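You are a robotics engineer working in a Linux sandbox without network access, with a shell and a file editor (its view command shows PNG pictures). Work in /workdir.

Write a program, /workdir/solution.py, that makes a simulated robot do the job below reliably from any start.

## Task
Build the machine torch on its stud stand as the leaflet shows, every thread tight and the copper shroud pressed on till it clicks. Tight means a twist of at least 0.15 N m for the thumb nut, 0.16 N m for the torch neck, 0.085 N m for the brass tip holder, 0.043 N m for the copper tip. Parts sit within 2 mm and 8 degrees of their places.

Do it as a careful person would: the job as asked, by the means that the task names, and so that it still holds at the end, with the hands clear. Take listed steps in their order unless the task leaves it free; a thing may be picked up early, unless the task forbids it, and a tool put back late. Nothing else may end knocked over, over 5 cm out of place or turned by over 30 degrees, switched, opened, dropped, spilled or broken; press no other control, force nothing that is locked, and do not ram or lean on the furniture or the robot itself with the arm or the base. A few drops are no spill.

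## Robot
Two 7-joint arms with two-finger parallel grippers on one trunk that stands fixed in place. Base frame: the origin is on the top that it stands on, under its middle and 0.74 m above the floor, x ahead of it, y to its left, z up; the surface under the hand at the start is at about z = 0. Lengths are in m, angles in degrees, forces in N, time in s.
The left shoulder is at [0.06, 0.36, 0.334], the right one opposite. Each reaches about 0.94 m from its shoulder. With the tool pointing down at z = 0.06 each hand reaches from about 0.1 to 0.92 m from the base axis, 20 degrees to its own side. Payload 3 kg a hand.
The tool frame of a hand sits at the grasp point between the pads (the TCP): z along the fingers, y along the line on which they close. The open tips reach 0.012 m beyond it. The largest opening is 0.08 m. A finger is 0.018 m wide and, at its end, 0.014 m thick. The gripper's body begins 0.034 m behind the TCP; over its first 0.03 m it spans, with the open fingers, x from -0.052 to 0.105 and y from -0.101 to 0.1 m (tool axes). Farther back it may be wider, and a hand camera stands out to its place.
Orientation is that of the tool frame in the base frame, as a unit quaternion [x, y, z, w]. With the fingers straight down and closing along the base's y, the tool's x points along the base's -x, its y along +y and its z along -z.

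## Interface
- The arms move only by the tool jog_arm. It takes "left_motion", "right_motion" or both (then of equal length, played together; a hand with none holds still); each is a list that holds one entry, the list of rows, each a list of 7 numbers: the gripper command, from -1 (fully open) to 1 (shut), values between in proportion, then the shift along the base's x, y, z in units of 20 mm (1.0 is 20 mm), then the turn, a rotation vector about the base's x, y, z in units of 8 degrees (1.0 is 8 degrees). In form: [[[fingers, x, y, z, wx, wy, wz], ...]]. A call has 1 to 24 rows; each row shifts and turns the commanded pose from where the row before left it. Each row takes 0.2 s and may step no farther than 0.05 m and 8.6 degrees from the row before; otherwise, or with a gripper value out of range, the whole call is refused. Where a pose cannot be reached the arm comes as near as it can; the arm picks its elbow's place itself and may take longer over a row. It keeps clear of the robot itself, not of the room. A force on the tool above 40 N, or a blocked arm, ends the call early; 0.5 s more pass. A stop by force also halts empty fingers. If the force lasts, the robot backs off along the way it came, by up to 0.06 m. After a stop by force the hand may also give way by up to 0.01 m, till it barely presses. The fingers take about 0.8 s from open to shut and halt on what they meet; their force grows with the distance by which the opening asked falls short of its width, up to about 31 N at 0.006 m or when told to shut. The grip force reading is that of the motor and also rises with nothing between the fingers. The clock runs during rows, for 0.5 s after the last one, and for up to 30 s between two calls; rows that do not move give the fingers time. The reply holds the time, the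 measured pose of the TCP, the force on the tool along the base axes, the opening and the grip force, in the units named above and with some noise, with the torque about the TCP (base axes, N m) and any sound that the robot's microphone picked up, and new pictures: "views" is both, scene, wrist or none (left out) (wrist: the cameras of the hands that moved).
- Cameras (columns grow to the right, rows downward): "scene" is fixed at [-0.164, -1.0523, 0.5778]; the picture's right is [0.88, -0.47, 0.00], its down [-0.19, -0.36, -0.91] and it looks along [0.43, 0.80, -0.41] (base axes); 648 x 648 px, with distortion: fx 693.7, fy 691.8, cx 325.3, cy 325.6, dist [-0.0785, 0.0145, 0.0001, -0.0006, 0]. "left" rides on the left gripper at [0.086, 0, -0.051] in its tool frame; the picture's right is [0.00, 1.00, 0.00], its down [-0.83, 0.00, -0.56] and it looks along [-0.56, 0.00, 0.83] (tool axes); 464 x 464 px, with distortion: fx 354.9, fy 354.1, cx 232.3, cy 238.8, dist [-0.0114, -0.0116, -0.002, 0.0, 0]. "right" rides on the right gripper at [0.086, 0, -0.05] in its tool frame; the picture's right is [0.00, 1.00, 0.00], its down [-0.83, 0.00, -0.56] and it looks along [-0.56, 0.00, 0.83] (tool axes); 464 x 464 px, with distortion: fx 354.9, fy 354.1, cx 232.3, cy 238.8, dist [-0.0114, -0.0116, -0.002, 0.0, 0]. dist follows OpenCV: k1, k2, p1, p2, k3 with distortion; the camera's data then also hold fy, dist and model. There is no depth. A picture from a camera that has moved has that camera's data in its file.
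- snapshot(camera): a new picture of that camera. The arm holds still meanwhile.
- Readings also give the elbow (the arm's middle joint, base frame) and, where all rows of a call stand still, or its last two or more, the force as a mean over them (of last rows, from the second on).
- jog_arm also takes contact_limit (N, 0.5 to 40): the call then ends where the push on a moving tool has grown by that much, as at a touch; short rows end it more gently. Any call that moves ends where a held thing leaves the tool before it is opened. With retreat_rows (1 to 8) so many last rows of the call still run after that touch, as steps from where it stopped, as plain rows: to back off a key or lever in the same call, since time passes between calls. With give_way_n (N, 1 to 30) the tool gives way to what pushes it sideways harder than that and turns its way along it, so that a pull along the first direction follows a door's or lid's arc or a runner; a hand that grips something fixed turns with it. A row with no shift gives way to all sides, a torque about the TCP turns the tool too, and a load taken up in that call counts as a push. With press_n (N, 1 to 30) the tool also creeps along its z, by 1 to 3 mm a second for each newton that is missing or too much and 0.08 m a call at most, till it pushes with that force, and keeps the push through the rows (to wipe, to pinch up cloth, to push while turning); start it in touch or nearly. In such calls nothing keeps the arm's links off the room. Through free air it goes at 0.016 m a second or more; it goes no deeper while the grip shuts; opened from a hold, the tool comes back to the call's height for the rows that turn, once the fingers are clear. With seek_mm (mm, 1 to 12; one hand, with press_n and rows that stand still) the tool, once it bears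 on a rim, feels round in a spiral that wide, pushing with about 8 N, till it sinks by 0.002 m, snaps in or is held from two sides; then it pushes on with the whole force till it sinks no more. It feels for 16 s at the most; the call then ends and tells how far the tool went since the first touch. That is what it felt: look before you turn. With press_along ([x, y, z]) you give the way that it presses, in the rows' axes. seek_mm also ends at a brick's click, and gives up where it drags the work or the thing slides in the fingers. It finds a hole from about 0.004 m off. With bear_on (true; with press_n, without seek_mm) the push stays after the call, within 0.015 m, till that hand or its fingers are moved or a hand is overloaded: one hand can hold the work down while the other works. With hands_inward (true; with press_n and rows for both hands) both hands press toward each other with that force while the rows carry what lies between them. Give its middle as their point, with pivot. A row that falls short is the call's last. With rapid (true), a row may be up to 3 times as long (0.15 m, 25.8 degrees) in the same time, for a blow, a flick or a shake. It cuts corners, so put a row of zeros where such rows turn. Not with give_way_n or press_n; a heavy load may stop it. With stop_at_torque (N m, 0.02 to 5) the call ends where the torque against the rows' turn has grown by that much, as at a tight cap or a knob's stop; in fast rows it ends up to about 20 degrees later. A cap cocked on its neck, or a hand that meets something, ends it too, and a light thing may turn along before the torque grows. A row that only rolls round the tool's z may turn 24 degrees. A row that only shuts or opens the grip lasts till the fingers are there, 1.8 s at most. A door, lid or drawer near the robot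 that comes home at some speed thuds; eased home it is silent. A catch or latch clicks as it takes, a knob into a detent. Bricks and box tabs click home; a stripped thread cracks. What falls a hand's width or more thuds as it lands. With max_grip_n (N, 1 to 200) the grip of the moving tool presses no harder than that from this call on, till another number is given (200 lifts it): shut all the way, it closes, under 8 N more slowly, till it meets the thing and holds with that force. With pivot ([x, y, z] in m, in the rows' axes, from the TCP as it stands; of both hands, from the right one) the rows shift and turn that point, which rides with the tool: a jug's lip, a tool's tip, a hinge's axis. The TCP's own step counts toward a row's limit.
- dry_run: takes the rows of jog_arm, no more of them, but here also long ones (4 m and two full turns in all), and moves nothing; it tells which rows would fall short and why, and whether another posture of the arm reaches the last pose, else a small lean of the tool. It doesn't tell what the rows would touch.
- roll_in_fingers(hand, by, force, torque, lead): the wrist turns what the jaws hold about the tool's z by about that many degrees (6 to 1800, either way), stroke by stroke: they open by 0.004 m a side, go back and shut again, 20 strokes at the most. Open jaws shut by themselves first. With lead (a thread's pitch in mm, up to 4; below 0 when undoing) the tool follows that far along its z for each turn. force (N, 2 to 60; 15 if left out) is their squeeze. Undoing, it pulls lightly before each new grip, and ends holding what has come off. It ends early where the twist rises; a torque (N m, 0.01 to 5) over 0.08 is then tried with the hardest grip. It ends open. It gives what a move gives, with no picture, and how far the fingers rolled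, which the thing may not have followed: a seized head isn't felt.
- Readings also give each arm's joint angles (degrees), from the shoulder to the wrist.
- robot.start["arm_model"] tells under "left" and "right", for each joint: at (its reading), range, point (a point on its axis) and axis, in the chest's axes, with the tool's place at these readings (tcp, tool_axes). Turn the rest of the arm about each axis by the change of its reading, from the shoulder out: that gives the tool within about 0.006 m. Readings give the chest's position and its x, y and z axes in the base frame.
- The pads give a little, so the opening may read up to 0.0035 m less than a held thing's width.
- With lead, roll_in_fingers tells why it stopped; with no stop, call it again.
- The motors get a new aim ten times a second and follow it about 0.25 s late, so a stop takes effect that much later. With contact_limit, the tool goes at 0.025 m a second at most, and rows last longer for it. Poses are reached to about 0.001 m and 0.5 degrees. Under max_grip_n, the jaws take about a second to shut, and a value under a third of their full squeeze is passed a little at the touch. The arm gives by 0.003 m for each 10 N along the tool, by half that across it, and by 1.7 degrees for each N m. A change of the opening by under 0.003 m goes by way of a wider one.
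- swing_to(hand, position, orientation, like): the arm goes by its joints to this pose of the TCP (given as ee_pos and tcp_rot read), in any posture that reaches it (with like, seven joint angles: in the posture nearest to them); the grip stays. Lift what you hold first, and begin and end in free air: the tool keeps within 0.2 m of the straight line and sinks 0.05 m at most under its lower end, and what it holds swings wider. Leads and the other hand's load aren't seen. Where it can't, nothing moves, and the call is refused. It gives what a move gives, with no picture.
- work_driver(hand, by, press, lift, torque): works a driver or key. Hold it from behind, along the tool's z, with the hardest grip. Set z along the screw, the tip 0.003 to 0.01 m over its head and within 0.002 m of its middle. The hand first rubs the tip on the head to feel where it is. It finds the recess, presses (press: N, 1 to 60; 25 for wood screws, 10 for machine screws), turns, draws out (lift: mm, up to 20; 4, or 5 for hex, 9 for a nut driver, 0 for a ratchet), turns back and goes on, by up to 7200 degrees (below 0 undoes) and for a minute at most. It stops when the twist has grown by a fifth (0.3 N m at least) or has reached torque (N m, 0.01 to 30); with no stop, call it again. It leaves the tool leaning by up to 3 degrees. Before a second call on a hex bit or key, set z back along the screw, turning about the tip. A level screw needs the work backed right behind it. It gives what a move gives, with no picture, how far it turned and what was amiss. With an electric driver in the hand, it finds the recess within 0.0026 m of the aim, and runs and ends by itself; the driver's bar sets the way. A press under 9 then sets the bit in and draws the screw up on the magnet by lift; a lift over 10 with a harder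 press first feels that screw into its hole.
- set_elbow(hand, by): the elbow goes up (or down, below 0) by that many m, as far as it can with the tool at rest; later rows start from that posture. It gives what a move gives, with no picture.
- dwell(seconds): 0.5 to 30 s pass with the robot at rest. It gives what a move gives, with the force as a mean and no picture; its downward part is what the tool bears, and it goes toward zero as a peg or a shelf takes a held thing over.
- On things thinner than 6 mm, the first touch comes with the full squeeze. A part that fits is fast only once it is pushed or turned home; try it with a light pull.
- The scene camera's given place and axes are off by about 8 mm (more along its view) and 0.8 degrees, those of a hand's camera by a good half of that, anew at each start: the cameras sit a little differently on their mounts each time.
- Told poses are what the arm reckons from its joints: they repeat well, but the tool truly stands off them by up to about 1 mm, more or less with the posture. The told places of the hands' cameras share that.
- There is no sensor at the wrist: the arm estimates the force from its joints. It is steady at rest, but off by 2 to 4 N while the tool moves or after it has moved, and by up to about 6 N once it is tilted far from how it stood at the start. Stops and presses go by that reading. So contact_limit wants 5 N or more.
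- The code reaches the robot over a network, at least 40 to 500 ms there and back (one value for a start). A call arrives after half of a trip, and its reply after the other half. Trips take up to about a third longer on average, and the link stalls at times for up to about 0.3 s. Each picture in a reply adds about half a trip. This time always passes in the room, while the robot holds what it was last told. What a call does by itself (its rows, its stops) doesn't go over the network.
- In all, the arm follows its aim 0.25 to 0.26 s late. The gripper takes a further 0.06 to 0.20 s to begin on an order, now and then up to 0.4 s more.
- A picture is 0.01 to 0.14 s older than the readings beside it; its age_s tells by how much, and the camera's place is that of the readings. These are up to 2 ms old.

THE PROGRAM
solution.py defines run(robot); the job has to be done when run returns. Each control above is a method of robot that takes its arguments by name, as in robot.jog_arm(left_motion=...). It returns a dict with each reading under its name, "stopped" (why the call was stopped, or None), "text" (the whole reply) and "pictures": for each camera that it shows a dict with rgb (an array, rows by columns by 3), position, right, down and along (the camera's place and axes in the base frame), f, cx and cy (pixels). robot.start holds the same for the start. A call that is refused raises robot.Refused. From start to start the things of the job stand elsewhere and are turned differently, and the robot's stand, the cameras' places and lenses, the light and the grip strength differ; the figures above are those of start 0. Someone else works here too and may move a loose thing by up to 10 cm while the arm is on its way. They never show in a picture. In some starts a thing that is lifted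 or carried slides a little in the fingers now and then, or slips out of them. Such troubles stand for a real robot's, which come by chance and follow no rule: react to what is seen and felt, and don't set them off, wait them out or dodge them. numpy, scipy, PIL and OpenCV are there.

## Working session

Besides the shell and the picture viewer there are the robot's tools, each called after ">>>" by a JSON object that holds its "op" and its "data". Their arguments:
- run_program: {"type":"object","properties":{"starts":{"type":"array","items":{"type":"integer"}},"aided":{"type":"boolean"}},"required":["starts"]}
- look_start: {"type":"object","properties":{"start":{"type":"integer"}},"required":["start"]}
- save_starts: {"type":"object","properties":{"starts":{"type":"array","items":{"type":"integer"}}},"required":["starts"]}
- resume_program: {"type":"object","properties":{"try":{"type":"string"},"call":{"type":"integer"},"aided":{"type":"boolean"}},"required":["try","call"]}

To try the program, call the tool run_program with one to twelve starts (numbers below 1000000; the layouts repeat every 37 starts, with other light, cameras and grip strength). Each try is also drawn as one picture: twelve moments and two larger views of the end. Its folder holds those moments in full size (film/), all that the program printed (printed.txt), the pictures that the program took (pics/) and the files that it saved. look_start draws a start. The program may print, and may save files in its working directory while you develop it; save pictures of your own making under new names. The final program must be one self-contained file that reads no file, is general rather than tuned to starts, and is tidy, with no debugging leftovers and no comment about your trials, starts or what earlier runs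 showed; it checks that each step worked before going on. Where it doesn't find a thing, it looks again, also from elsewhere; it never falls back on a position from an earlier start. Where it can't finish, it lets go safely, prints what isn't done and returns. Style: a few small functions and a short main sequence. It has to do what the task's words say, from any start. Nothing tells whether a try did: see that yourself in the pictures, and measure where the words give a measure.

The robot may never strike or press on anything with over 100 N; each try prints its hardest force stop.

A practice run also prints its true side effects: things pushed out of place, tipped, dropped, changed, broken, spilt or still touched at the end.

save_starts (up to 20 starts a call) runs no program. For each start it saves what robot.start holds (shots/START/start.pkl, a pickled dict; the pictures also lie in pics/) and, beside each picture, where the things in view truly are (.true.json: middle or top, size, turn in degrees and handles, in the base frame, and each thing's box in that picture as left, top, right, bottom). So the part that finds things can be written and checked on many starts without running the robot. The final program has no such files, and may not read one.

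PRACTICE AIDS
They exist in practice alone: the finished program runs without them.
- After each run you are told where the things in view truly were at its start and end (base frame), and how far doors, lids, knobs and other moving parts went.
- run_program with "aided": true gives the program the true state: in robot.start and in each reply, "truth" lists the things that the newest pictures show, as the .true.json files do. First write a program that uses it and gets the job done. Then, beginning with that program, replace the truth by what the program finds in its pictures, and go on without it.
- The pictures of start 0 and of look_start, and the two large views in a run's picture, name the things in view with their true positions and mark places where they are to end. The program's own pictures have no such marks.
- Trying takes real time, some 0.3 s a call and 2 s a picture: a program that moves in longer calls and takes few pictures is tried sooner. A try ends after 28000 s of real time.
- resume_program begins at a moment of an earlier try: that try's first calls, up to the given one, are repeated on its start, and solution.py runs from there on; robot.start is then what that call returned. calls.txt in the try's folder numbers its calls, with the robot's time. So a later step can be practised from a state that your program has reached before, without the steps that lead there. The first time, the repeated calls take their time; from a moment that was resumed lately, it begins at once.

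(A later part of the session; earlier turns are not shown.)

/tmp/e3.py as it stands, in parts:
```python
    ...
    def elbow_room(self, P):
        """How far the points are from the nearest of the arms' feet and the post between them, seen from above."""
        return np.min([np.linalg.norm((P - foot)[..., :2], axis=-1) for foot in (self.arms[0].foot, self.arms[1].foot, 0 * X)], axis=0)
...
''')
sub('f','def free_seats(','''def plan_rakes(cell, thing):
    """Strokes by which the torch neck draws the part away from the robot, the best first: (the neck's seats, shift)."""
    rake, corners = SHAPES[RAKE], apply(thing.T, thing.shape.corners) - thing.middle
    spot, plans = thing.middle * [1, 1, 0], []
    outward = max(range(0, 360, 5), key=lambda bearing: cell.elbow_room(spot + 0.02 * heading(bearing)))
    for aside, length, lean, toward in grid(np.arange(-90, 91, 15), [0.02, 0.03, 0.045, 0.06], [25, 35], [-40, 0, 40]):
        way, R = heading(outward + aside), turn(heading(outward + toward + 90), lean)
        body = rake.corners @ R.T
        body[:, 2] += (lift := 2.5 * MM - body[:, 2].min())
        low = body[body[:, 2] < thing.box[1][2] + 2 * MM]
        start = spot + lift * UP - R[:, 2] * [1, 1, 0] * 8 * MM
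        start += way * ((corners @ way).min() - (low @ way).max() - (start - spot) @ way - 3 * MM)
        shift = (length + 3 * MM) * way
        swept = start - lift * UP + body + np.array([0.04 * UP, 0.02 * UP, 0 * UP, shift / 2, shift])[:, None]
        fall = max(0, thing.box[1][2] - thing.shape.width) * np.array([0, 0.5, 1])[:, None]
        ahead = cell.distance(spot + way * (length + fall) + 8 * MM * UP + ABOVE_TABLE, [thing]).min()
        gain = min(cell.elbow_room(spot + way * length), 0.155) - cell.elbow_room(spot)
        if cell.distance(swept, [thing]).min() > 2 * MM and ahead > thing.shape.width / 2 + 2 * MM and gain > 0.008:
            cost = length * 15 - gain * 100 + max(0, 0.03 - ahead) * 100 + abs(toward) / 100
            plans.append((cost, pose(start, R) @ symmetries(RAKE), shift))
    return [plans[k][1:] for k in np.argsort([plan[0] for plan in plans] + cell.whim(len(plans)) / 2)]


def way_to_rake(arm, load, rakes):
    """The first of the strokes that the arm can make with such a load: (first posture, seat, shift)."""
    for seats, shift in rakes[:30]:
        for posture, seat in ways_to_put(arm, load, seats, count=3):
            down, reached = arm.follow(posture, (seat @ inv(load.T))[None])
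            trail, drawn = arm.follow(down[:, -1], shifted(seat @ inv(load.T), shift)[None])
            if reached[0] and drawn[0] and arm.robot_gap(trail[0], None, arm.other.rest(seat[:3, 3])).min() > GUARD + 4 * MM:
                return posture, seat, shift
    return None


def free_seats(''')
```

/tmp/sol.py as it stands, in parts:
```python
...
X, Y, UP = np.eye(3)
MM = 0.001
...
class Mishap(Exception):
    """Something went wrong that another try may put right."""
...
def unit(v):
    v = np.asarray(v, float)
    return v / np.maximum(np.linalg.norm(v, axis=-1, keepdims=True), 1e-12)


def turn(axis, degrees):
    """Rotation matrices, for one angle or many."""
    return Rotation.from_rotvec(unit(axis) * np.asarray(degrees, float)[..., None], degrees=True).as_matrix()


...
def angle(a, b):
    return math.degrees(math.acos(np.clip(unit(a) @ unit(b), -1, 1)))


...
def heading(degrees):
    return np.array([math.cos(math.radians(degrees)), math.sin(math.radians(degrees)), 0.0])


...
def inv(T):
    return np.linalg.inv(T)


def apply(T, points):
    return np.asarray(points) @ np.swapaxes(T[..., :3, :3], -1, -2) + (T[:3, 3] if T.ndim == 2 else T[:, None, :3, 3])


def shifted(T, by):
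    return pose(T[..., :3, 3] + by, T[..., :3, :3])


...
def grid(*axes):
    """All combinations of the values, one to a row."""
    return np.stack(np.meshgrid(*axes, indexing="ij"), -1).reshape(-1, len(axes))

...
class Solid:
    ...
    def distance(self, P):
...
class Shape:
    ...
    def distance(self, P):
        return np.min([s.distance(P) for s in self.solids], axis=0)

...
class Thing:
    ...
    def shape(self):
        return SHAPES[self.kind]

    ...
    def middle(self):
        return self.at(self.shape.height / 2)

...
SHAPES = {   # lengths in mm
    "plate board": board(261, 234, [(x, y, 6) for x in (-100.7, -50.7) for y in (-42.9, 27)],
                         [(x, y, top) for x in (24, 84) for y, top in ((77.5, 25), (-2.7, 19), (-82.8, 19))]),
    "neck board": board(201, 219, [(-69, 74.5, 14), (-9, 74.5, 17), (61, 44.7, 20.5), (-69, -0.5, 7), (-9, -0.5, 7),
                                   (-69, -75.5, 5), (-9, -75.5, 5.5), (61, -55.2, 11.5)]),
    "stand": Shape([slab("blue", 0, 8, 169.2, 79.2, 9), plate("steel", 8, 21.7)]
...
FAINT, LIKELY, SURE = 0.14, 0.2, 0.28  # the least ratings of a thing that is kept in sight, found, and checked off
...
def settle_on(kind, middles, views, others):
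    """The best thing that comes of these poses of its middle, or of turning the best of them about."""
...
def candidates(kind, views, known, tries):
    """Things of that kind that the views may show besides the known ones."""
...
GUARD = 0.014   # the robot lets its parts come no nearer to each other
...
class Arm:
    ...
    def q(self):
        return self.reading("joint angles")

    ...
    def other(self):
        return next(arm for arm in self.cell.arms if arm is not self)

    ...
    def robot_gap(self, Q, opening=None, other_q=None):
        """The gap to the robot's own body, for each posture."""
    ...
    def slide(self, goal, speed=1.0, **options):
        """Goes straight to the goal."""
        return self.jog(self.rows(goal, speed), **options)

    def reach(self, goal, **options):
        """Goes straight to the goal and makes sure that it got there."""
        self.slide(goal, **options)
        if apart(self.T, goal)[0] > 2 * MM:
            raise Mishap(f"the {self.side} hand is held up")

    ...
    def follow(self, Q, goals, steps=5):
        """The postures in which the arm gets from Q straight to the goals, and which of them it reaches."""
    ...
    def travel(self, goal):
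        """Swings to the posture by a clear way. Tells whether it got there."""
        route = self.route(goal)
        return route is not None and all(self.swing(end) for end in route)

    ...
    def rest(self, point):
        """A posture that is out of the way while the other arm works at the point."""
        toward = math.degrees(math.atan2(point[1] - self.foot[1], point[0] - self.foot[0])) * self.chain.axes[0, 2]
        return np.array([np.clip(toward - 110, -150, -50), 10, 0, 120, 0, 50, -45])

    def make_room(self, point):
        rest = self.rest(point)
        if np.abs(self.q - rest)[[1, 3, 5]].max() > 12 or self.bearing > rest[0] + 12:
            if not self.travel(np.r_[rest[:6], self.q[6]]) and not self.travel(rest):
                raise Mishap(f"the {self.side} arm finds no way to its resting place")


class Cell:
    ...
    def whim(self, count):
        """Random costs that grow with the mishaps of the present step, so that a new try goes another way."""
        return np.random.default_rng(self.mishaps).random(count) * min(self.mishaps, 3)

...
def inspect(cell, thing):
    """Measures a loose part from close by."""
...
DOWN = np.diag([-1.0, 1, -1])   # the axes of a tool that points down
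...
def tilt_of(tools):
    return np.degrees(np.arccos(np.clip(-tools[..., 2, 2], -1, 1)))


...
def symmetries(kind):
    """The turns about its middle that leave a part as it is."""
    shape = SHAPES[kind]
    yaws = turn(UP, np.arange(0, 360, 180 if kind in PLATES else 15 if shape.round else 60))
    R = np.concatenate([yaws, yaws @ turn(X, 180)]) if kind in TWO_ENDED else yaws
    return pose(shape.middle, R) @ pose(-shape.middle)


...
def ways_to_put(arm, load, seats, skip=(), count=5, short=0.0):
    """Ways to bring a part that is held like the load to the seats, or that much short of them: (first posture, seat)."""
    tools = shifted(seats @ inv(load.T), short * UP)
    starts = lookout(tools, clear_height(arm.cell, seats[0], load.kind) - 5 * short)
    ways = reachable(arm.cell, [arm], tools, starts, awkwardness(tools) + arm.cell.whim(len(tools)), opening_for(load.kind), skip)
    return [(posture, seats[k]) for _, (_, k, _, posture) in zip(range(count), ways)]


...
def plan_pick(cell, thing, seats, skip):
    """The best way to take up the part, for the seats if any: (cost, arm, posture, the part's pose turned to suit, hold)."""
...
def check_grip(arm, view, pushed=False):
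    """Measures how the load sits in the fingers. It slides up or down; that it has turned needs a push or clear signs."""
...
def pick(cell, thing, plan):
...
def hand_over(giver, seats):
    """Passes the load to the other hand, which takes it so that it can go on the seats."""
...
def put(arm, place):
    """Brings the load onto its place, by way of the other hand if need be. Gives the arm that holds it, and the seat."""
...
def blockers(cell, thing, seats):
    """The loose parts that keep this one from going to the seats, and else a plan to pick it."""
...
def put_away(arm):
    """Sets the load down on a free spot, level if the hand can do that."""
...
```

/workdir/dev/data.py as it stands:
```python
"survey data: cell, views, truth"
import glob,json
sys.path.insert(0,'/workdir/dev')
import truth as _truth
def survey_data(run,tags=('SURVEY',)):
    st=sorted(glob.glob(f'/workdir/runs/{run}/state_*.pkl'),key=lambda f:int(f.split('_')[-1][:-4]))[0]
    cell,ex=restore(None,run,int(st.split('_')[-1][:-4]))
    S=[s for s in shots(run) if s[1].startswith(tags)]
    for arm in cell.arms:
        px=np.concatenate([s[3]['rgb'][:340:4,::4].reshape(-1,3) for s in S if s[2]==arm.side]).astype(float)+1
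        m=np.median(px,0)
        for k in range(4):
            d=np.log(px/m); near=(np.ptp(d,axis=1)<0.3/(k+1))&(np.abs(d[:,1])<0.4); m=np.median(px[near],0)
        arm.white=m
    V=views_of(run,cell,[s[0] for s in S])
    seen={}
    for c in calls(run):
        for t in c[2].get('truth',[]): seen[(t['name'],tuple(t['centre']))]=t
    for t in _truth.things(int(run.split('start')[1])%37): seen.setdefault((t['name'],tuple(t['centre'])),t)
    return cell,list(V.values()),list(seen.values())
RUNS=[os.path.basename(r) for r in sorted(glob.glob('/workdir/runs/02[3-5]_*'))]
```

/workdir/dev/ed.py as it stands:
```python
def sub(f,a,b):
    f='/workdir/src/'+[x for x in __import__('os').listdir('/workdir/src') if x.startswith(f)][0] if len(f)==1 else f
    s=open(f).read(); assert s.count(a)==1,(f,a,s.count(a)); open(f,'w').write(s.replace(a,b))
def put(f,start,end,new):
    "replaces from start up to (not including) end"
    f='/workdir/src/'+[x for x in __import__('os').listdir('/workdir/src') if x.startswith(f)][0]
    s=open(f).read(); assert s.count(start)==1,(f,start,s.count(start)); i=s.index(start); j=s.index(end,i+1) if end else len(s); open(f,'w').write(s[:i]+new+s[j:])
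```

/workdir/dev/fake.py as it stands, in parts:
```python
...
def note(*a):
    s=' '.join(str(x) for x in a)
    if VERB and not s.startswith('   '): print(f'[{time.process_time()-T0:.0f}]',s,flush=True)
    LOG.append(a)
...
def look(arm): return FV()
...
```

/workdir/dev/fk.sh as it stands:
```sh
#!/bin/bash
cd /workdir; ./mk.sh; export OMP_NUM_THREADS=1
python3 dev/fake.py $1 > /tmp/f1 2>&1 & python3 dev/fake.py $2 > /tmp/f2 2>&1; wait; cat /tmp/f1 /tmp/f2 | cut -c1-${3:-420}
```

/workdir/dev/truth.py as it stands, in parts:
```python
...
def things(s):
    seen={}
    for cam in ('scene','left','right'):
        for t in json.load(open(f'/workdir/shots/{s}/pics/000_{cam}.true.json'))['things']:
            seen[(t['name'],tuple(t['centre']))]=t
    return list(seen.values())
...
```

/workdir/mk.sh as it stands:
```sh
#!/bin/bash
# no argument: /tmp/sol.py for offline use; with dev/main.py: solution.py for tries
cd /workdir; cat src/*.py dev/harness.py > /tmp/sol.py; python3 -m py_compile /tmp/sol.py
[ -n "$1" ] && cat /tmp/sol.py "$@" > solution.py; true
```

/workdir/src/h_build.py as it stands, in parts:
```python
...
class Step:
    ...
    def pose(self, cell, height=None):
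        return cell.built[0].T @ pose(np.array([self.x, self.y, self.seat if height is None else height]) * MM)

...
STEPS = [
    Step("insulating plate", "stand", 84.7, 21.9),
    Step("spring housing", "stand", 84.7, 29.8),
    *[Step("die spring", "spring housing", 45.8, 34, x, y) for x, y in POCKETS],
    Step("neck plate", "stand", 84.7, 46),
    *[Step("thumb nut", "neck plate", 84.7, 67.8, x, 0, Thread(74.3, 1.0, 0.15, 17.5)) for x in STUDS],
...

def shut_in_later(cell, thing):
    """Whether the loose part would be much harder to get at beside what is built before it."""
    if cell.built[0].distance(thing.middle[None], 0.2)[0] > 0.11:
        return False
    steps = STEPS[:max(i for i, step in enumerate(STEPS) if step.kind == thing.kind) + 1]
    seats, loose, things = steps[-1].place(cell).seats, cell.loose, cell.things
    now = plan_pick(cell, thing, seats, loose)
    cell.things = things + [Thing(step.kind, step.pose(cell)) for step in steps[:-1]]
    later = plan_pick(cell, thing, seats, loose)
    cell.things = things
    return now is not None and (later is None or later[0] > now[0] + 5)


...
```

```bash
cd /workdir; python3 - <<'E'
s=open('/tmp/e3.py').read()
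i=s.index("sub('f','def free_seats(',")
s=s[:i]+'''sub('f','def free_seats(',\'\'\'def plan_rakes(cell, thing):
    """Strokes by which the torch neck draws the part away from the robot, the best first: (the neck's seats, shift)."""
    spot, corners = thing.middle * [1, 1, 0], apply(thing.T, thing.shape.corners)
    top, others, plans = corners[:, 2].max(), [other for other in cell.things if other is not thing], []
    outward = max(range(0, 360, 5), key=lambda bearing: cell.elbow_room(spot + 0.02 * heading(bearing)))
    for aside, length, lean, toward in grid(np.arange(-75, 76, 15), [0.02, 0.03, 0.045, 0.06], [25, 35], [-35, 0, 35]):
        way, R = heading(outward + aside), turn(heading(outward + toward + 90), lean)
        body = np.vstack([SHAPES[RAKE].corners, SHAPES[RAKE].skin[::3]]) @ R.T
        start = spot - 8 * MM * R[:, 2] * [1, 1, 0] + (3 * MM - body[:, 2].min()) * UP
        front = ((start + body)[start[2] + body[:, 2] < top + 2 * MM] @ way).max()
        start, shift = start + ((corners @ way).min() - RAKE_GAP - front) * way, (length + RAKE_GAP) * way
        swept = start + body + np.array([0.03 * UP, 0 * UP, shift / 2, shift])[:, None]
        path = spot + 8 * MM * UP + np.linspace(0, length + max(0, top - thing.shape.width), 5)[:, None] * way   # it may fall over
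        room = min(other.distance(path).min() for other in others) - thing.shape.width / 2
        gain = min(cell.elbow_room(spot + length * way), 0.155) - cell.elbow_room(spot)
        if gain > 0.008 and room > 0.002 and cell.distance(swept, [thing]).min() > 2.5 * MM:
            cost = length * 25 - gain * 100 + max(0, 0.025 - room) * 150 + abs(toward) / 100
            plans.append((cost, pose(start, R) @ symmetries(RAKE), shift))
    return [plans[k][1:] for k in np.argsort([plan[0] for plan in plans] + cell.whim(len(plans)) / 2)[:40]]


def way_to_rake(arm, load, rakes):
    """The first of the strokes that the arm can make with such a load: (first posture, seat, shift)."""
    for seats, shift in rakes:
        for posture, seat in ways_to_put(arm, load, seats, count=3):
            down, reached = arm.follow(posture, (seat @ inv(load.T))[None])
            trail, drawn = arm.follow(down[:, -1], shifted(seat @ inv(load.T), shift)[None])
            trail = np.vstack([down[0], trail[0]])
            if reached[0] and drawn[0] and arm.robot_gap(trail, 0.03, arm.other.rest(seat[:3, 3])).min() > GUARD + 5 * MM:
                return posture, seat, shift
    return None


def free_seats(\'\'\')
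sub('f','HOLD = np.dtype','RAKE, RAKE_GAP = "torch neck", 0.005   # the part that draws others out of corners, and how far behind them it begins\\nHOLD = np.dtype')
put('g','    for count in (1, 2, 4):','def put_away(',\'\'\'    count = next((n for n in (1, 2, 4) if plan_pick(cell, thing, seats, [thing] + near[:n])), 0)
    return near[:count][::-1], None


def rake(cell, thing, neck, waiting):
    """Draws a part away from the robot's base, where no hand can go, with the torch neck. Tells whether it could."""
    rakes, ideal = plan_rakes(cell, thing), Thing(RAKE, inv(pose([0, 0, 0.066], DOWN)))
    seats = next((stroke[0] for stroke in rakes if any(way_to_rake(arm, ideal, [stroke]) for arm in cell.arms)), None)
    if seats is None:
        return False
    arm = fetch(cell, neck, seats, (*waiting, thing))
    way = way_to_rake(arm, arm.load, rakes)
    if way is None:
        arm = hand_over(arm, seats)
        way = way_to_rake(arm, arm.load, rakes)
    arm.other.make_room(thing.middle)
    if way is None or not arm.travel(way[0]):
        raise Mishap(f"the hand finds no way behind the {thing.kind}")
    _, seat, shift = way
    note('RAKE', thing.kind, arm.side, arm.q.round(), (shift * 1000).round(), round(angle(seat[:3, 2], UP)), round(float(tilt_of(arm.T))))
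    check_grip(arm, look(arm))
    arm.reach(shifted(seat, 0.03 * UP) @ inv(arm.load.T), contact_limit=8)
    arm.reach(seat @ inv(arm.load.T), speed=0.1, contact_limit=6)
    thing.T = shifted(thing.T, shift - RAKE_GAP * unit(shift))
    arm.slide(shifted(arm.aim, shift), speed=0.1, contact_limit=8)
    arm.slide(shifted(arm.aim, 0.04 * UP), speed=0.3)
    check_grip(arm, look(arm), pushed=True)
    put_away(arm)
    return True


def dislodge(cell, thing, waiting):
    """Moves a part that cannot be taken up as it should be to a better spot. Gives it as it lies then."""
    plan = plan_pick(cell, thing, None, [thing])
    neck = next((other for other in cell.loose if other.kind == RAKE and other not in (*waiting, thing)), None)
    if not plan and neck and cell.elbow_room(thing.middle) < 0.15 and rake(cell, thing, neck, waiting):
        return thing
    plan = plan or plan_pick(cell, thing, None, [thing], scant=True)
    if not plan:
        raise Mishap(f"the hands have no room for the {thing.kind}")
    return put_away(pick(cell, thing, plan))


def fetch(cell, thing, seats=None, waiting=()):
    """Takes the part up for the seats, after setting aside what is in its way. Gives the arm that holds it."""
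    for _ in range(6):
        inspect(cell, thing)
        found, plan = blockers(cell, thing, seats)
        if plan:
            return pick(cell, thing, plan)
        found = [other for other in found if other not in waiting]
        note('ASIDE', (found + [thing])[0].kind, (found + [thing])[0].middle.round(3))
        if found:
            put_away(fetch(cell, found[0], None, (*waiting, thing)))
        else:
            thing = dislodge(cell, thing, waiting)
    raise Mishap(f"the {thing.kind} is shut in")


\'\'\')
sub('g','level if the hand can do that."""','level if the hand can do that. Gives it as it lies there."""')
sub('g',\'\'\'score=LIKELY))
                    return
\'\'\',\'\'\'score=LIKELY))
                    return cell.things[-1]
\'\'\')
put('h','def shut_in_later(','    steps = STEPS[:max','''+"'''"+'''def shut_in_later(cell, thing):
    """Whether the loose part is shut in, or would be much harder to get at beside what is built before it."""
    if cell.built[0].distance(thing.middle[None], 0.2)[0] > 0.11 and cell.elbow_room(thing.middle) > 0.15:
        return False
'''+"'''"+''')
sub('h','return now is not None and (later is None or later[0] > now[0] + 5)','return now is None or later is None or later[0] > now[0] + 5')
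sub('h','Sets aside the parts that stand too near the stand.','Sets aside the parts that stand too near the stand or the robot.')
sub('e',\'\'\'        seen = settle_on(thing.kind, middles, views, others)
\'\'\',\'\'\'        seen = settle_on(thing.kind, middles, views, others)
        if thing is target and seen.score < 0.45:
            rivals = candidates(thing.kind, views, [other for other in cell.things if other is not thing], 3)
            rivals = [rival for rival in rivals if np.linalg.norm(rival.middle - thing.middle) < 0.04 + thing.shape.size]
            seen = max([seen] + rivals, key=lambda option: option.score)
\'\'\')
sub('/workdir/dev/fake.py',"elif a[0]=='HANDOVER'","elif a[0]=='RAKE': ev.append(' '.join(map(str,a)))\\n        elif a[0]=='HANDOVER'")
'''
open('/tmp/e3.py','w').write(s)
E
python3 /tmp/e3.py && timeout 570 dev/fk.sh 0,1,4,10,11 13,12,15,25,27 700
```

```text
(no output)
```

```bash
cd /workdir; ps aux | grep fake | grep -v grep | head; echo ---; cat /tmp/f1 | cut -c1-400 | tail -30; echo ---; cat /tmp/f2 | cut -c1-400 | tail -30; wc -l src/*; cat dev/fk.sh
```

```text
---
0 ok 81s calls 735 swings 352 ASIDE-nut ASIDE-nut neck:4.8/p20/t20 RAKE thumb nut right [ -4.  -1.   0. 163.  -1.  73.  14.] [27. 59.  0.] 35 54 nut:5.8/p-20/t16 ASIDE-plate plate:2.5/p-20/t16 ASIDE-spring spring:1.7/p180/t0 spring:9.9/p-90/t3 HO nut:3.2/p-10/t10 ring:3.3/p180/t0 holder:3.8/p-10/t10 tip:5.0/p-10/t10
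1 ok 61s calls 654 swings 312 ASIDE-spring ASIDE-spring neck:4.0/p20/t20 RAKE die spring right [70. 41.  1. 93. 59. 50. 75.] [17. 47.  0.] 25 44 spring:6.3/p170/t10 SHORT left [-63.   5.  36. 169. -40.  -2.  13.] slide back_off spring:4.9/p170/t10 spring:2.7/p180/t0 spring:5.5/p170/t10 spring:1.7/p180/t0 ring:2.0/p180/t0 diffuser:4.5/p80/t13 tip:4.3/p-90/t0 shroud:3.5/p-20/t20
4 ok 63s calls 663 swings 309 ASIDE-nut ASIDE-nut neck:3.1/p20/t20 RAKE thumb nut right [  2. -11.   0. 168.  -6.  68.  -9.] [11. 64.  0.] 25 45 nut:3.9/p-20/t14 spring:11.5/p-100/t10 HO ring:1.9/p180/t0
10 ok 113s calls 805 swings 368 ASIDE-tip ASIDE-tip neck:6.9/p-60/t30 the hands find no way to pass the torch neck on ASIDE-tip ASIDE-tip neck:9.0/p-60/t30 ASIDE-tip ASIDE-tip neck:8.1/p-60/t30 ASIDE-tip ASIDE-tip neck:8.0/p-60/t30 ASIDE-tip ASIDE-tip neck:13.5/p-50/t40 RAKE copper tip left [ 65.  41.   1.  92.  67.  61. -81.] [ 17. -63.   0.] 35 56 tip:8.3/p40/t40 ASIDE-diffuser diffuser:5.5/p10/
11 FAILED  too many mishaps 230s calls 58 swings 33 ASIDE-holder holder:1.7/p-10/t10 ASIDE-tip ASIDE-tip the hands have no room for the copper tip ASIDE-tip ASIDE-tip ASIDE-tip ASIDE-tip ASIDE-tip ASIDE-tip ASIDE-tip ASIDE-tip ASIDE-tip ASIDE-tip ASIDE-tip ASIDE-tip ASIDE-tip ASIDE-tip ASIDE-tip ASIDE-tip ASIDE-tip ASIDE-tip ASIDE-tip ASIDE-tip ASIDE-tip ASIDE-tip
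---
13 FAILED copper tip too many mishaps 492s calls 2183 swings 748 ASIDE-tip ASIDE-tip tip:3.2/p-80/t10 ASIDE-tip tip:1.8/p-90/t0 ASIDE-tip tip:1.8/p-90/t0 ASIDE-tip tip:1.8/p-90/t0 ASIDE-tip tip:1.8/p-90/t0 ASIDE-tip tip:1.8/p-90/t0 the copper tip is shut in neck:5.7/p-20/t20 ring:2.4/p180/t0 holder:2.1/p-10/t10 diffuser:2.3/p10/t10 ASIDE-tip tip:1.9/p-90/t0 ASIDE-tip tip:1.8/p-90/t0 ASIDE-tip tip:
    93 src/a_geom.py
   250 src/b_shapes.py
   403 src/c_vision.py
   418 src/d_arm.py
   214 src/e_eyes.py
   281 src/f_plan.py
   273 src/g_work.py
   274 src/h_build.py
  2206 total
#!/bin/bash
cd /workdir; ./mk.sh; export OMP_NUM_THREADS=1
python3 dev/fake.py $1 > /tmp/f1 2>&1 & python3 dev/fake.py $2 > /tmp/f2 2>&1; wait; cat /tmp/f1 /tmp/f2 | cut -c1-${3:-420}
```

```bash
cd /workdir; cat src/f_plan* 
```

```text
# ------------------------------------------------------------------ planning

DOWN = np.diag([-1.0, 1, -1])   # the axes of a tool that points down
STANDOFF = 0.075                # from here a hand goes straight to a part
RAKE, RAKE_GAP = "torch neck", 0.005   # the part that draws others out of corners, and how far behind them it begins
HOLD = np.dtype([("T", float, (4, 4)), ("width", float), ("pitch", float), ("cost", float)])   # T: the tool in the part's frame


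def opening_for(kind):
    return SHAPES[kind].width + 9 * MM


def backed(tools, by):
    return tools @ pose([0, 0, -by])


def tilt_of(tools):
    return np.degrees(np.arccos(np.clip(-tools[..., 2, 2], -1, 1)))


def band_holds(shape, band, scant):
    """The ways to hold a part by one of its solids; if scant, also those with the very tips of the fingers."""
    step = MM * (1 if scant else max(1, round((band.z1 - band.z0) / MM / 8)))
    asides = [0, -14, 14, -30, 30] if band.a else range(-8, 9, 2) if scant else [0, -5, 5] if band.r0 < 6 * MM else [0, -4, 4]
    heights = np.arange(band.z0 - (3 + 4 * scant) * MM, band.z1 + (4 + 4 * scant) * MM, step)
    pitch, x, z = grid(np.arange(-170, 181, 10), np.array(asides) * MM, heights).T
    T = backed(pose(np.column_stack([x, 0 * x, z]), turn(Y, pitch) @ DOWN), 4 * MM)
    line = np.arange(band.z0 + 0.25 * MM, band.z1, 0.5 * MM)
    on_pad = (line[:, None] * UP + (np.clip(x, -band.a, band.a)[:, None] * X - T[:, :3, 3])[:, None]) @ T[:, :3, :3]
    inside = np.minimum(9 * MM - np.abs(on_pad[..., 0]), 10 * MM - np.abs(on_pad[..., 2] - 2 * MM))
    touch = np.clip(inside / (3 * MM), 0, 1)
    length = touch.sum(1) / 2   # mm of the band that lie well on the pads
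    lever = np.hypot(touch @ line / np.maximum(touch.sum(1), 1) - shape.height / 2, x * (band.a > 0))
    width = 2 * (band.b + band.r0)
    cost = np.maximum(0, 12 - length) / 6 + lever / 0.04 + 2 * (1 - width / shape.width) + np.abs(x) * 100 * (band.a == 0)
    hand = gripper_balls(width)
    P = apply(T, hand[:, :3])
    margins = np.where(hand[:, 3] > 0.01, 4 * MM, -0.5 * MM)
    clear = (shape.distance(P) - hand[:, 3] > margins).all(1) & (length > (1 if scant else 3.5))
    for wider in (solid for solid in shape.solids if solid.b + solid.r0 > band.b + band.r0 + MM):
        clear &= (wider.distance(P) - hand[:, 3]).min(1) > 1.5 * MM
    return np.array(list(zip(T, [width] * len(T), pitch, cost)), HOLD)[clear]


@lru_cache(maxsize=None)
def holds(kind, scant=False):
    shape = SHAPES[kind]
    bands = [s for s in shape.solids if s.r0 == s.r1 and s.x == 0 and (s.a > 0) == (kind in PLATES) and s.r0 > 4 * MM]
    return np.sort(np.concatenate([band_holds(shape, band, scant) for band in bands]), order="cost")


def symmetries(kind):
    """The turns about its middle that leave a part as it is."""
    shape = SHAPES[kind]
    yaws = turn(UP, np.arange(0, 360, 180 if kind in PLATES else 15 if shape.round else 60))
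    R = np.concatenate([yaws, yaws @ turn(X, 180)]) if kind in TWO_ENDED else yaws
    return pose(shape.middle, R) @ pose(-shape.middle)


def hand_room(cell, tools, opening, skip):
    """What speaks against the open hand going to each of the tool poses; infinite where it has no room."""
    cost = np.zeros(len(tools))
    for back, least, weight in ((0, 0.4, 0.1), (7, 1, 0.25), (18, 1.5, 0.1), (35, 2, 0.05), (55, 2, 0.05)):
        left = np.flatnonzero(np.isfinite(cost))
        if len(left):
            gap = cell.hand_gap(backed(tools[left], back * MM), opening, skip, 6 * MM) / MM
            cost[left] += np.where(gap < least, np.inf, weight * (6 - gap))
    return cost


def reachable(cell, arms, tools, starts, costs, opening, skip, most=4000):
    """Those tool poses that have room and are in reach, the best first: (cost, index, arm, posture at its start)."""
    order = np.argsort(costs)[:min(np.isfinite(costs).sum(), most)]
    pool = []
    for some in np.split(order, [n for n in (100, 300, 700, *range(1500, most, 1250)) if n < len(order)]):
        room = hand_room(cell, tools[some], opening, skip)
        ceiling = costs[some].max(initial=0) + 3
        some, room = some[np.isfinite(room)], room[np.isfinite(room)]
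        for arm in arms if len(some) else ():
            index, Q, effort = arm.ways_in(tools[some], starts[some], opening)
            effort = effort + 2 * cell.whim(2)[cell.arms.index(arm)]
            pool += zip(costs[some[index]] + room[index] + effort, some[index], [arm] * len(Q), Q)
        pool.sort(key=lambda way: way[0])
        while pool and pool[0][0] < ceiling:
            yield pool.pop(0)
    yield from pool


def awkwardness(tools):
    """What speaks against setting a part down with the tool at these slants."""
    tilt = tilt_of(tools)
    return np.where(tilt > 100, np.inf, np.minimum(tilt / 12, 2 + tilt / 90))


def placing_holds(cell, kind, options, seats, skip):
    """Those holds by which the part can be set down on one of the seats, with that in their cost."""
    tools = (seats[::1 + len(seats) // 13, None] @ options["T"]).reshape(-1, 4, 4)
    cost = awkwardness(tools)
    cost[cost < np.inf] += hand_room(cell, tools[cost < np.inf], opening_for(kind), skip)
    options = options.copy()
    options["cost"] += cost.reshape(-1, max(len(options), 1)).min(0, initial=np.inf)
    return np.sort(options[np.isfinite(options["cost"])], order="cost")


def taking_holds(cell, kind, seats, skip=()):
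    """The best few holds of each pitch for a hand that takes the part over to set it on one of the seats."""
    options = placing_holds(cell, kind, holds(kind)[tilt_of(seats[0] @ holds(kind)["T"]) < 35], seats, skip)
    rank = np.array([(options["pitch"][:i] == pitch).sum() for i, pitch in enumerate(options["pitch"])])
    return options[np.argsort(rank + 0.1 * options["cost"])[:40]]


def clear_height(cell, seat, kind):
    """How far above the seat a part is clear of the things round it."""
    near = [thing for thing in cell.things if thing.distance(seat[None, :3, 3], 0.2)[0] < SHAPES[kind].radius + 0.05]
    bottom = Thing(kind, seat).box[0][2]
    return max([0] + [thing.box[1][2] - bottom for thing in near if thing.kind in PARTS + FIXTURES]) + 0.022


def lookout(tools, height):
    """Where a tool waits, over its place, so that its camera sees the place."""
    return shifted(tools, height * UP - 0.05 * np.sin(np.radians(tilt_of(tools)))[..., None] ** 2 * tools[..., :3, 2])


def ways_to_put(arm, load, seats, skip=(), count=5, short=0.0):
    """Ways to bring a part that is held like the load to the seats, or that much short of them: (first posture, seat)."""
    tools = shifted(seats @ inv(load.T), short * UP)
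    starts = lookout(tools, clear_height(arm.cell, seats[0], load.kind) - 5 * short)
    ways = reachable(arm.cell, [arm], tools, starts, awkwardness(tools) + arm.cell.whim(len(tools)), opening_for(load.kind), skip)
    return [(posture, seats[k]) for _, (_, k, _, posture) in zip(range(count), ways)]


def hands_gap(giver, giver_opening, takers, taker_opening):
    """The gap between one hand and another, for each pose of the other."""
    a, b = (gripper_balls(opening).astype(np.float32) for opening in (giver_opening, taker_opening))
    return ball_gap(apply((inv(giver) @ takers).astype(np.float32), b[:, :3]), b[:, 3], a[:, :3], a[:, 3])


def partners(kind, giver, options):
    """Those holds (with T in the part's frame) by which one hand can take the part from another, and their turns."""
    opening, S = opening_for(kind), symmetries(kind)
    turns, index = np.repeat(S, len(options), 0), np.tile(np.arange(len(options)), len(S))
    takers = options[index]
    for giver_back, taker_back in ((0, 0), (0, 10), (10, 0), (0, 25), (25, 0), (0, 50)):
        gap = hands_gap(backed(giver, giver_back * MM), opening, backed(turns @ takers["T"], taker_back * MM), opening)
        takers["cost"] += np.maximum(0, 6 * MM - gap) * 100
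        takers, turns = takers[gap > 1.5 * MM], turns[gap > 1.5 * MM]
        if not len(takers):
            break
    order = np.argsort(takers["cost"])
    return takers[order], turns[order]


def plan_pick(cell, thing, seats, skip, scant=False):
    """The best way to take up the part, for the seats if any: (cost, arm, posture, the part's pose turned to suit, hold)."""
    kind, poses = thing.kind, thing.T @ symmetries(thing.kind)
    options = holds(kind, scant)
    options = options[(tilt_of(poses[:, None] @ options["T"]) < 50).any(0)]
    direct, takers = options, options[:0]
    if seats is not None:
        direct, takers = placing_holds(cell, kind, options, seats, skip), taking_holds(cell, kind, seats, skip)
        options["cost"] += takers["cost"].min(initial=np.inf) + 6
        options = np.concatenate([direct, options])

    @lru_cache(maxsize=None)
    def leads_on(arm, h):
        if h >= len(direct):
            return len(partners(kind, options["T"][h], takers)[0])
        return seats is None or ways_to_put(arm, Thing(kind, inv(options["T"][h])), seats, skip, 1)

    tools = (poses[:, None] @ options["T"]).reshape(-1, 4, 4)
    costs = np.tile(options["cost"], len(poses)) + (tilt_of(tools) / 30) ** 2 + cell.whim(len(tools))
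    costs[(tilt_of(tools) > 50) | (apply(tools, [[-0.009, 0, 0.012], [0.009, 0, 0.012]])[..., 2].min(1) < 0)] = np.inf
    starts, most = backed(tools, STANDOFF), 80000 if scant else 4000
    for cost, k, arm, posture in reachable(cell, cell.arms, tools, starts, costs, opening_for(kind), skip, most):
        s, h = divmod(k, len(options))
        if leads_on(arm, h):
            return cost, arm, posture, poses[s], options[h]
        if leads_on.cache_info().currsize > 100:
            break
    return None


def meetings(giver, between, count=150):
    """Poses of the giving tool, all over the space between the arms, with the taking tool at between from it."""
    rng, toward = np.random.default_rng(0), unit(giver.other.foot - giver.foot)
    spread = angle(UP, between[:3, 2])
    points = rng.uniform([0.24, -0.14, 0.16], [0.42, 0.14, 0.34], (count, 3))
    normal = unit(np.cross(UP, between[:3, 2]) + 1e-6 * X)
    own = np.column_stack([np.cross(normal, UP), normal, UP])
    R = (turn(UP, rng.uniform(-50, 50, count)) @ turn(toward, rng.uniform(-25, 25, count))
         @ turn(np.cross(toward, UP), spread * rng.uniform(0.4, 0.9, count)) @ frame(0 * UP, -UP, -toward)[:3, :3] @ own.T)
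    return pose(points, R)


def plan_handover(giver, seats):
    """Ways for the other hand to take the load, the best first: (postures of giver and taker, the load turned, hold)."""
    cell, taker, kind = giver.cell, giver.other, giver.load.kind
    options, turns = partners(kind, inv(giver.load.T), taking_holds(cell, kind, seats))
    ways = []
    for hold, load in list(zip(options, giver.load.T @ turns))[:12]:
        between = load @ hold["T"]
        tools = meetings(giver, between, 60)
        index, QA = giver.chain.postures(tools)
        if not len(QA):
            continue
        (away, keep), resting = giver.follow(QA, backed(tools[index], 0.06), 2), taker.rest(tools[0, :3, 3])
        keep &= (giver.margin(QA, resting) > 0) & (giver.margin(away[:, -1], resting) > -0.005)
        index, QA = index[keep], QA[keep]
        for i, QB, effort in zip(*taker.ways_in(tools @ between, backed(tools @ between, STANDOFF), opening_for(kind))):
            for qa in QA[index == i]:
                cost = hold["cost"] + effort + giver.effort(qa[None])[0] + tools[i, 2, 3] * 6 + tilt_of(tools[i] @ between) / 40
                ways.append((cost, qa, QB, load, hold))
        if len(ways) > 100:
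            break
    for _, qa, qb, load, hold in sorted(ways, key=lambda way: way[0])[:60]:
        if taker.margin(qb, qa)[0] > 0:
            yield qa, qb, load, hold


def in_the_way(cell, thing, margin):
    """The loose parts that come nearer than the margin to the thing on its way up."""
    P = apply(thing.T, thing.shape.skin) + np.array([3, 7, 13, 22, 35])[:, None, None] * MM * UP
    return [other for other in cell.loose if other is not thing and other.distance(P).min() < margin]


def plan_rakes(cell, thing):
    """Strokes by which the torch neck draws the part away from the robot, the best first: (the neck's seats, shift)."""
    spot, corners = thing.middle * [1, 1, 0], apply(thing.T, thing.shape.corners)
    top, others, plans = corners[:, 2].max(), [other for other in cell.things if other is not thing], []
    outward = max(range(0, 360, 5), key=lambda bearing: cell.elbow_room(spot + 0.02 * heading(bearing)))
    for aside, length, lean, toward in grid(np.arange(-75, 76, 15), [0.02, 0.03, 0.045, 0.06], [25, 35], [-35, 0, 35]):
        way, R = heading(outward + aside), turn(heading(outward + toward + 90), lean)
        body = np.vstack([SHAPES[RAKE].corners, SHAPES[RAKE].skin[::3]]) @ R.T
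        start = spot - 8 * MM * R[:, 2] * [1, 1, 0] + (3 * MM - body[:, 2].min()) * UP
        front = ((start + body)[start[2] + body[:, 2] < top + 2 * MM] @ way).max()
        start, shift = start + ((corners @ way).min() - RAKE_GAP - front) * way, (length + RAKE_GAP) * way
        swept = start + body + np.array([0.03 * UP, 0 * UP, shift / 2, shift])[:, None]
        path = spot + 8 * MM * UP + np.linspace(0, length + max(0, top - thing.shape.width), 5)[:, None] * way   # it may fall over
        room = min(other.distance(path).min() for other in others) - thing.shape.width / 2
        gain = min(cell.elbow_room(spot + length * way), 0.155) - cell.elbow_room(spot)
        if gain > 0.008 and room > 0.002 and cell.distance(swept, [thing]).min() > 2.5 * MM:
            cost = length * 25 - gain * 100 + max(0, 0.025 - room) * 150 + abs(toward) / 100
            plans.append((cost, pose(start, R) @ symmetries(RAKE), shift))
    return [plans[k][1:] for k in np.argsort([plan[0] for plan in plans] + cell.whim(len(plans)) / 2)[:40]]


def way_to_rake(arm, load, rakes):
    """The first of the strokes that the arm can make with such a load: (first posture, seat, shift)."""
    for seats, shift in rakes:
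        for posture, seat in ways_to_put(arm, load, seats, count=3):
            down, reached = arm.follow(posture, (seat @ inv(load.T))[None])
            trail, drawn = arm.follow(down[:, -1], shifted(seat @ inv(load.T), shift)[None])
            trail = np.vstack([down[0], trail[0]])
            if reached[0] and drawn[0] and arm.robot_gap(trail, 0.03, arm.other.rest(seat[:3, 3])).min() > GUARD + 5 * MM:
                return posture, seat, shift
    return None


def free_seats(cell, thing, bottom):
    """For a few spots on the table or a board, well clear of everything, the poses of the part with its bottom there."""
    radius = np.linalg.norm((apply(thing.T, thing.shape.corners) - thing.middle)[:, :2], axis=1).max()
    ys = [other.T[1, 3] for other in cell.things]
    xs, ys = np.arange(0.08, 0.58, 0.004), np.arange(min(ys + [-0.44]), max(ys + [0.44]), 0.004)
    points = grid(xs, ys, np.array([6, 16, 24, 36, 50]) * MM).reshape(len(xs), len(ys), 5, 3)
    filled = cell.distance(points, [thing], 0.004) < 0.002
    on_board = filled[..., 0] & (cell.distance(points[..., 0, :], [t for t in cell.things if "board" not in t.kind]) < -0.002)
    room = np.array([cv2.distanceTransform(np.pad(mask & ~filled[..., 1:].any(-1), 1).astype(np.uint8), cv2.DIST_L2, 5)[1:-1, 1:-1]
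                     for mask in (~filled[..., 0], on_board)]) * 0.004 - radius
    level = points[..., 0, :] * [1, 1, 0]
    cost = np.linalg.norm(level - thing.middle, axis=-1) * 3 + np.maximum(0, 0.035 - room) * 150
    for point, reach, weight in [(cell.built[0].T[:3, 3], 0.14 + radius, 100)] + [(arm.foot, 0.3, 30) for arm in cell.arms]:
        cost += np.maximum(0, reach - np.linalg.norm(level - point, axis=-1)) * weight
    cost += np.maximum(0, level[..., 0] - 0.44) * 50 + np.maximum(0, 0.25 - level[..., 0]) * 15
    cost += np.where(room < 4 * MM, np.inf, 0) + cell.whim(cost.size).reshape(cost.shape)
    for _ in range(6):
        floor, i, j = np.unravel_index(cost.argmin(), cost.shape)
        if np.isfinite(cost[floor, i, j]):
            spot = level[i, j] + (floor * 12 * MM - bottom) * UP
            yield pose(spot, turn(UP, np.arange(0, 360, 30))) @ shifted(thing.T, -thing.middle * [1, 1, 0])
        cost[:, np.linalg.norm(level - level[i, j], axis=-1) < 0.06] = np.inf
```

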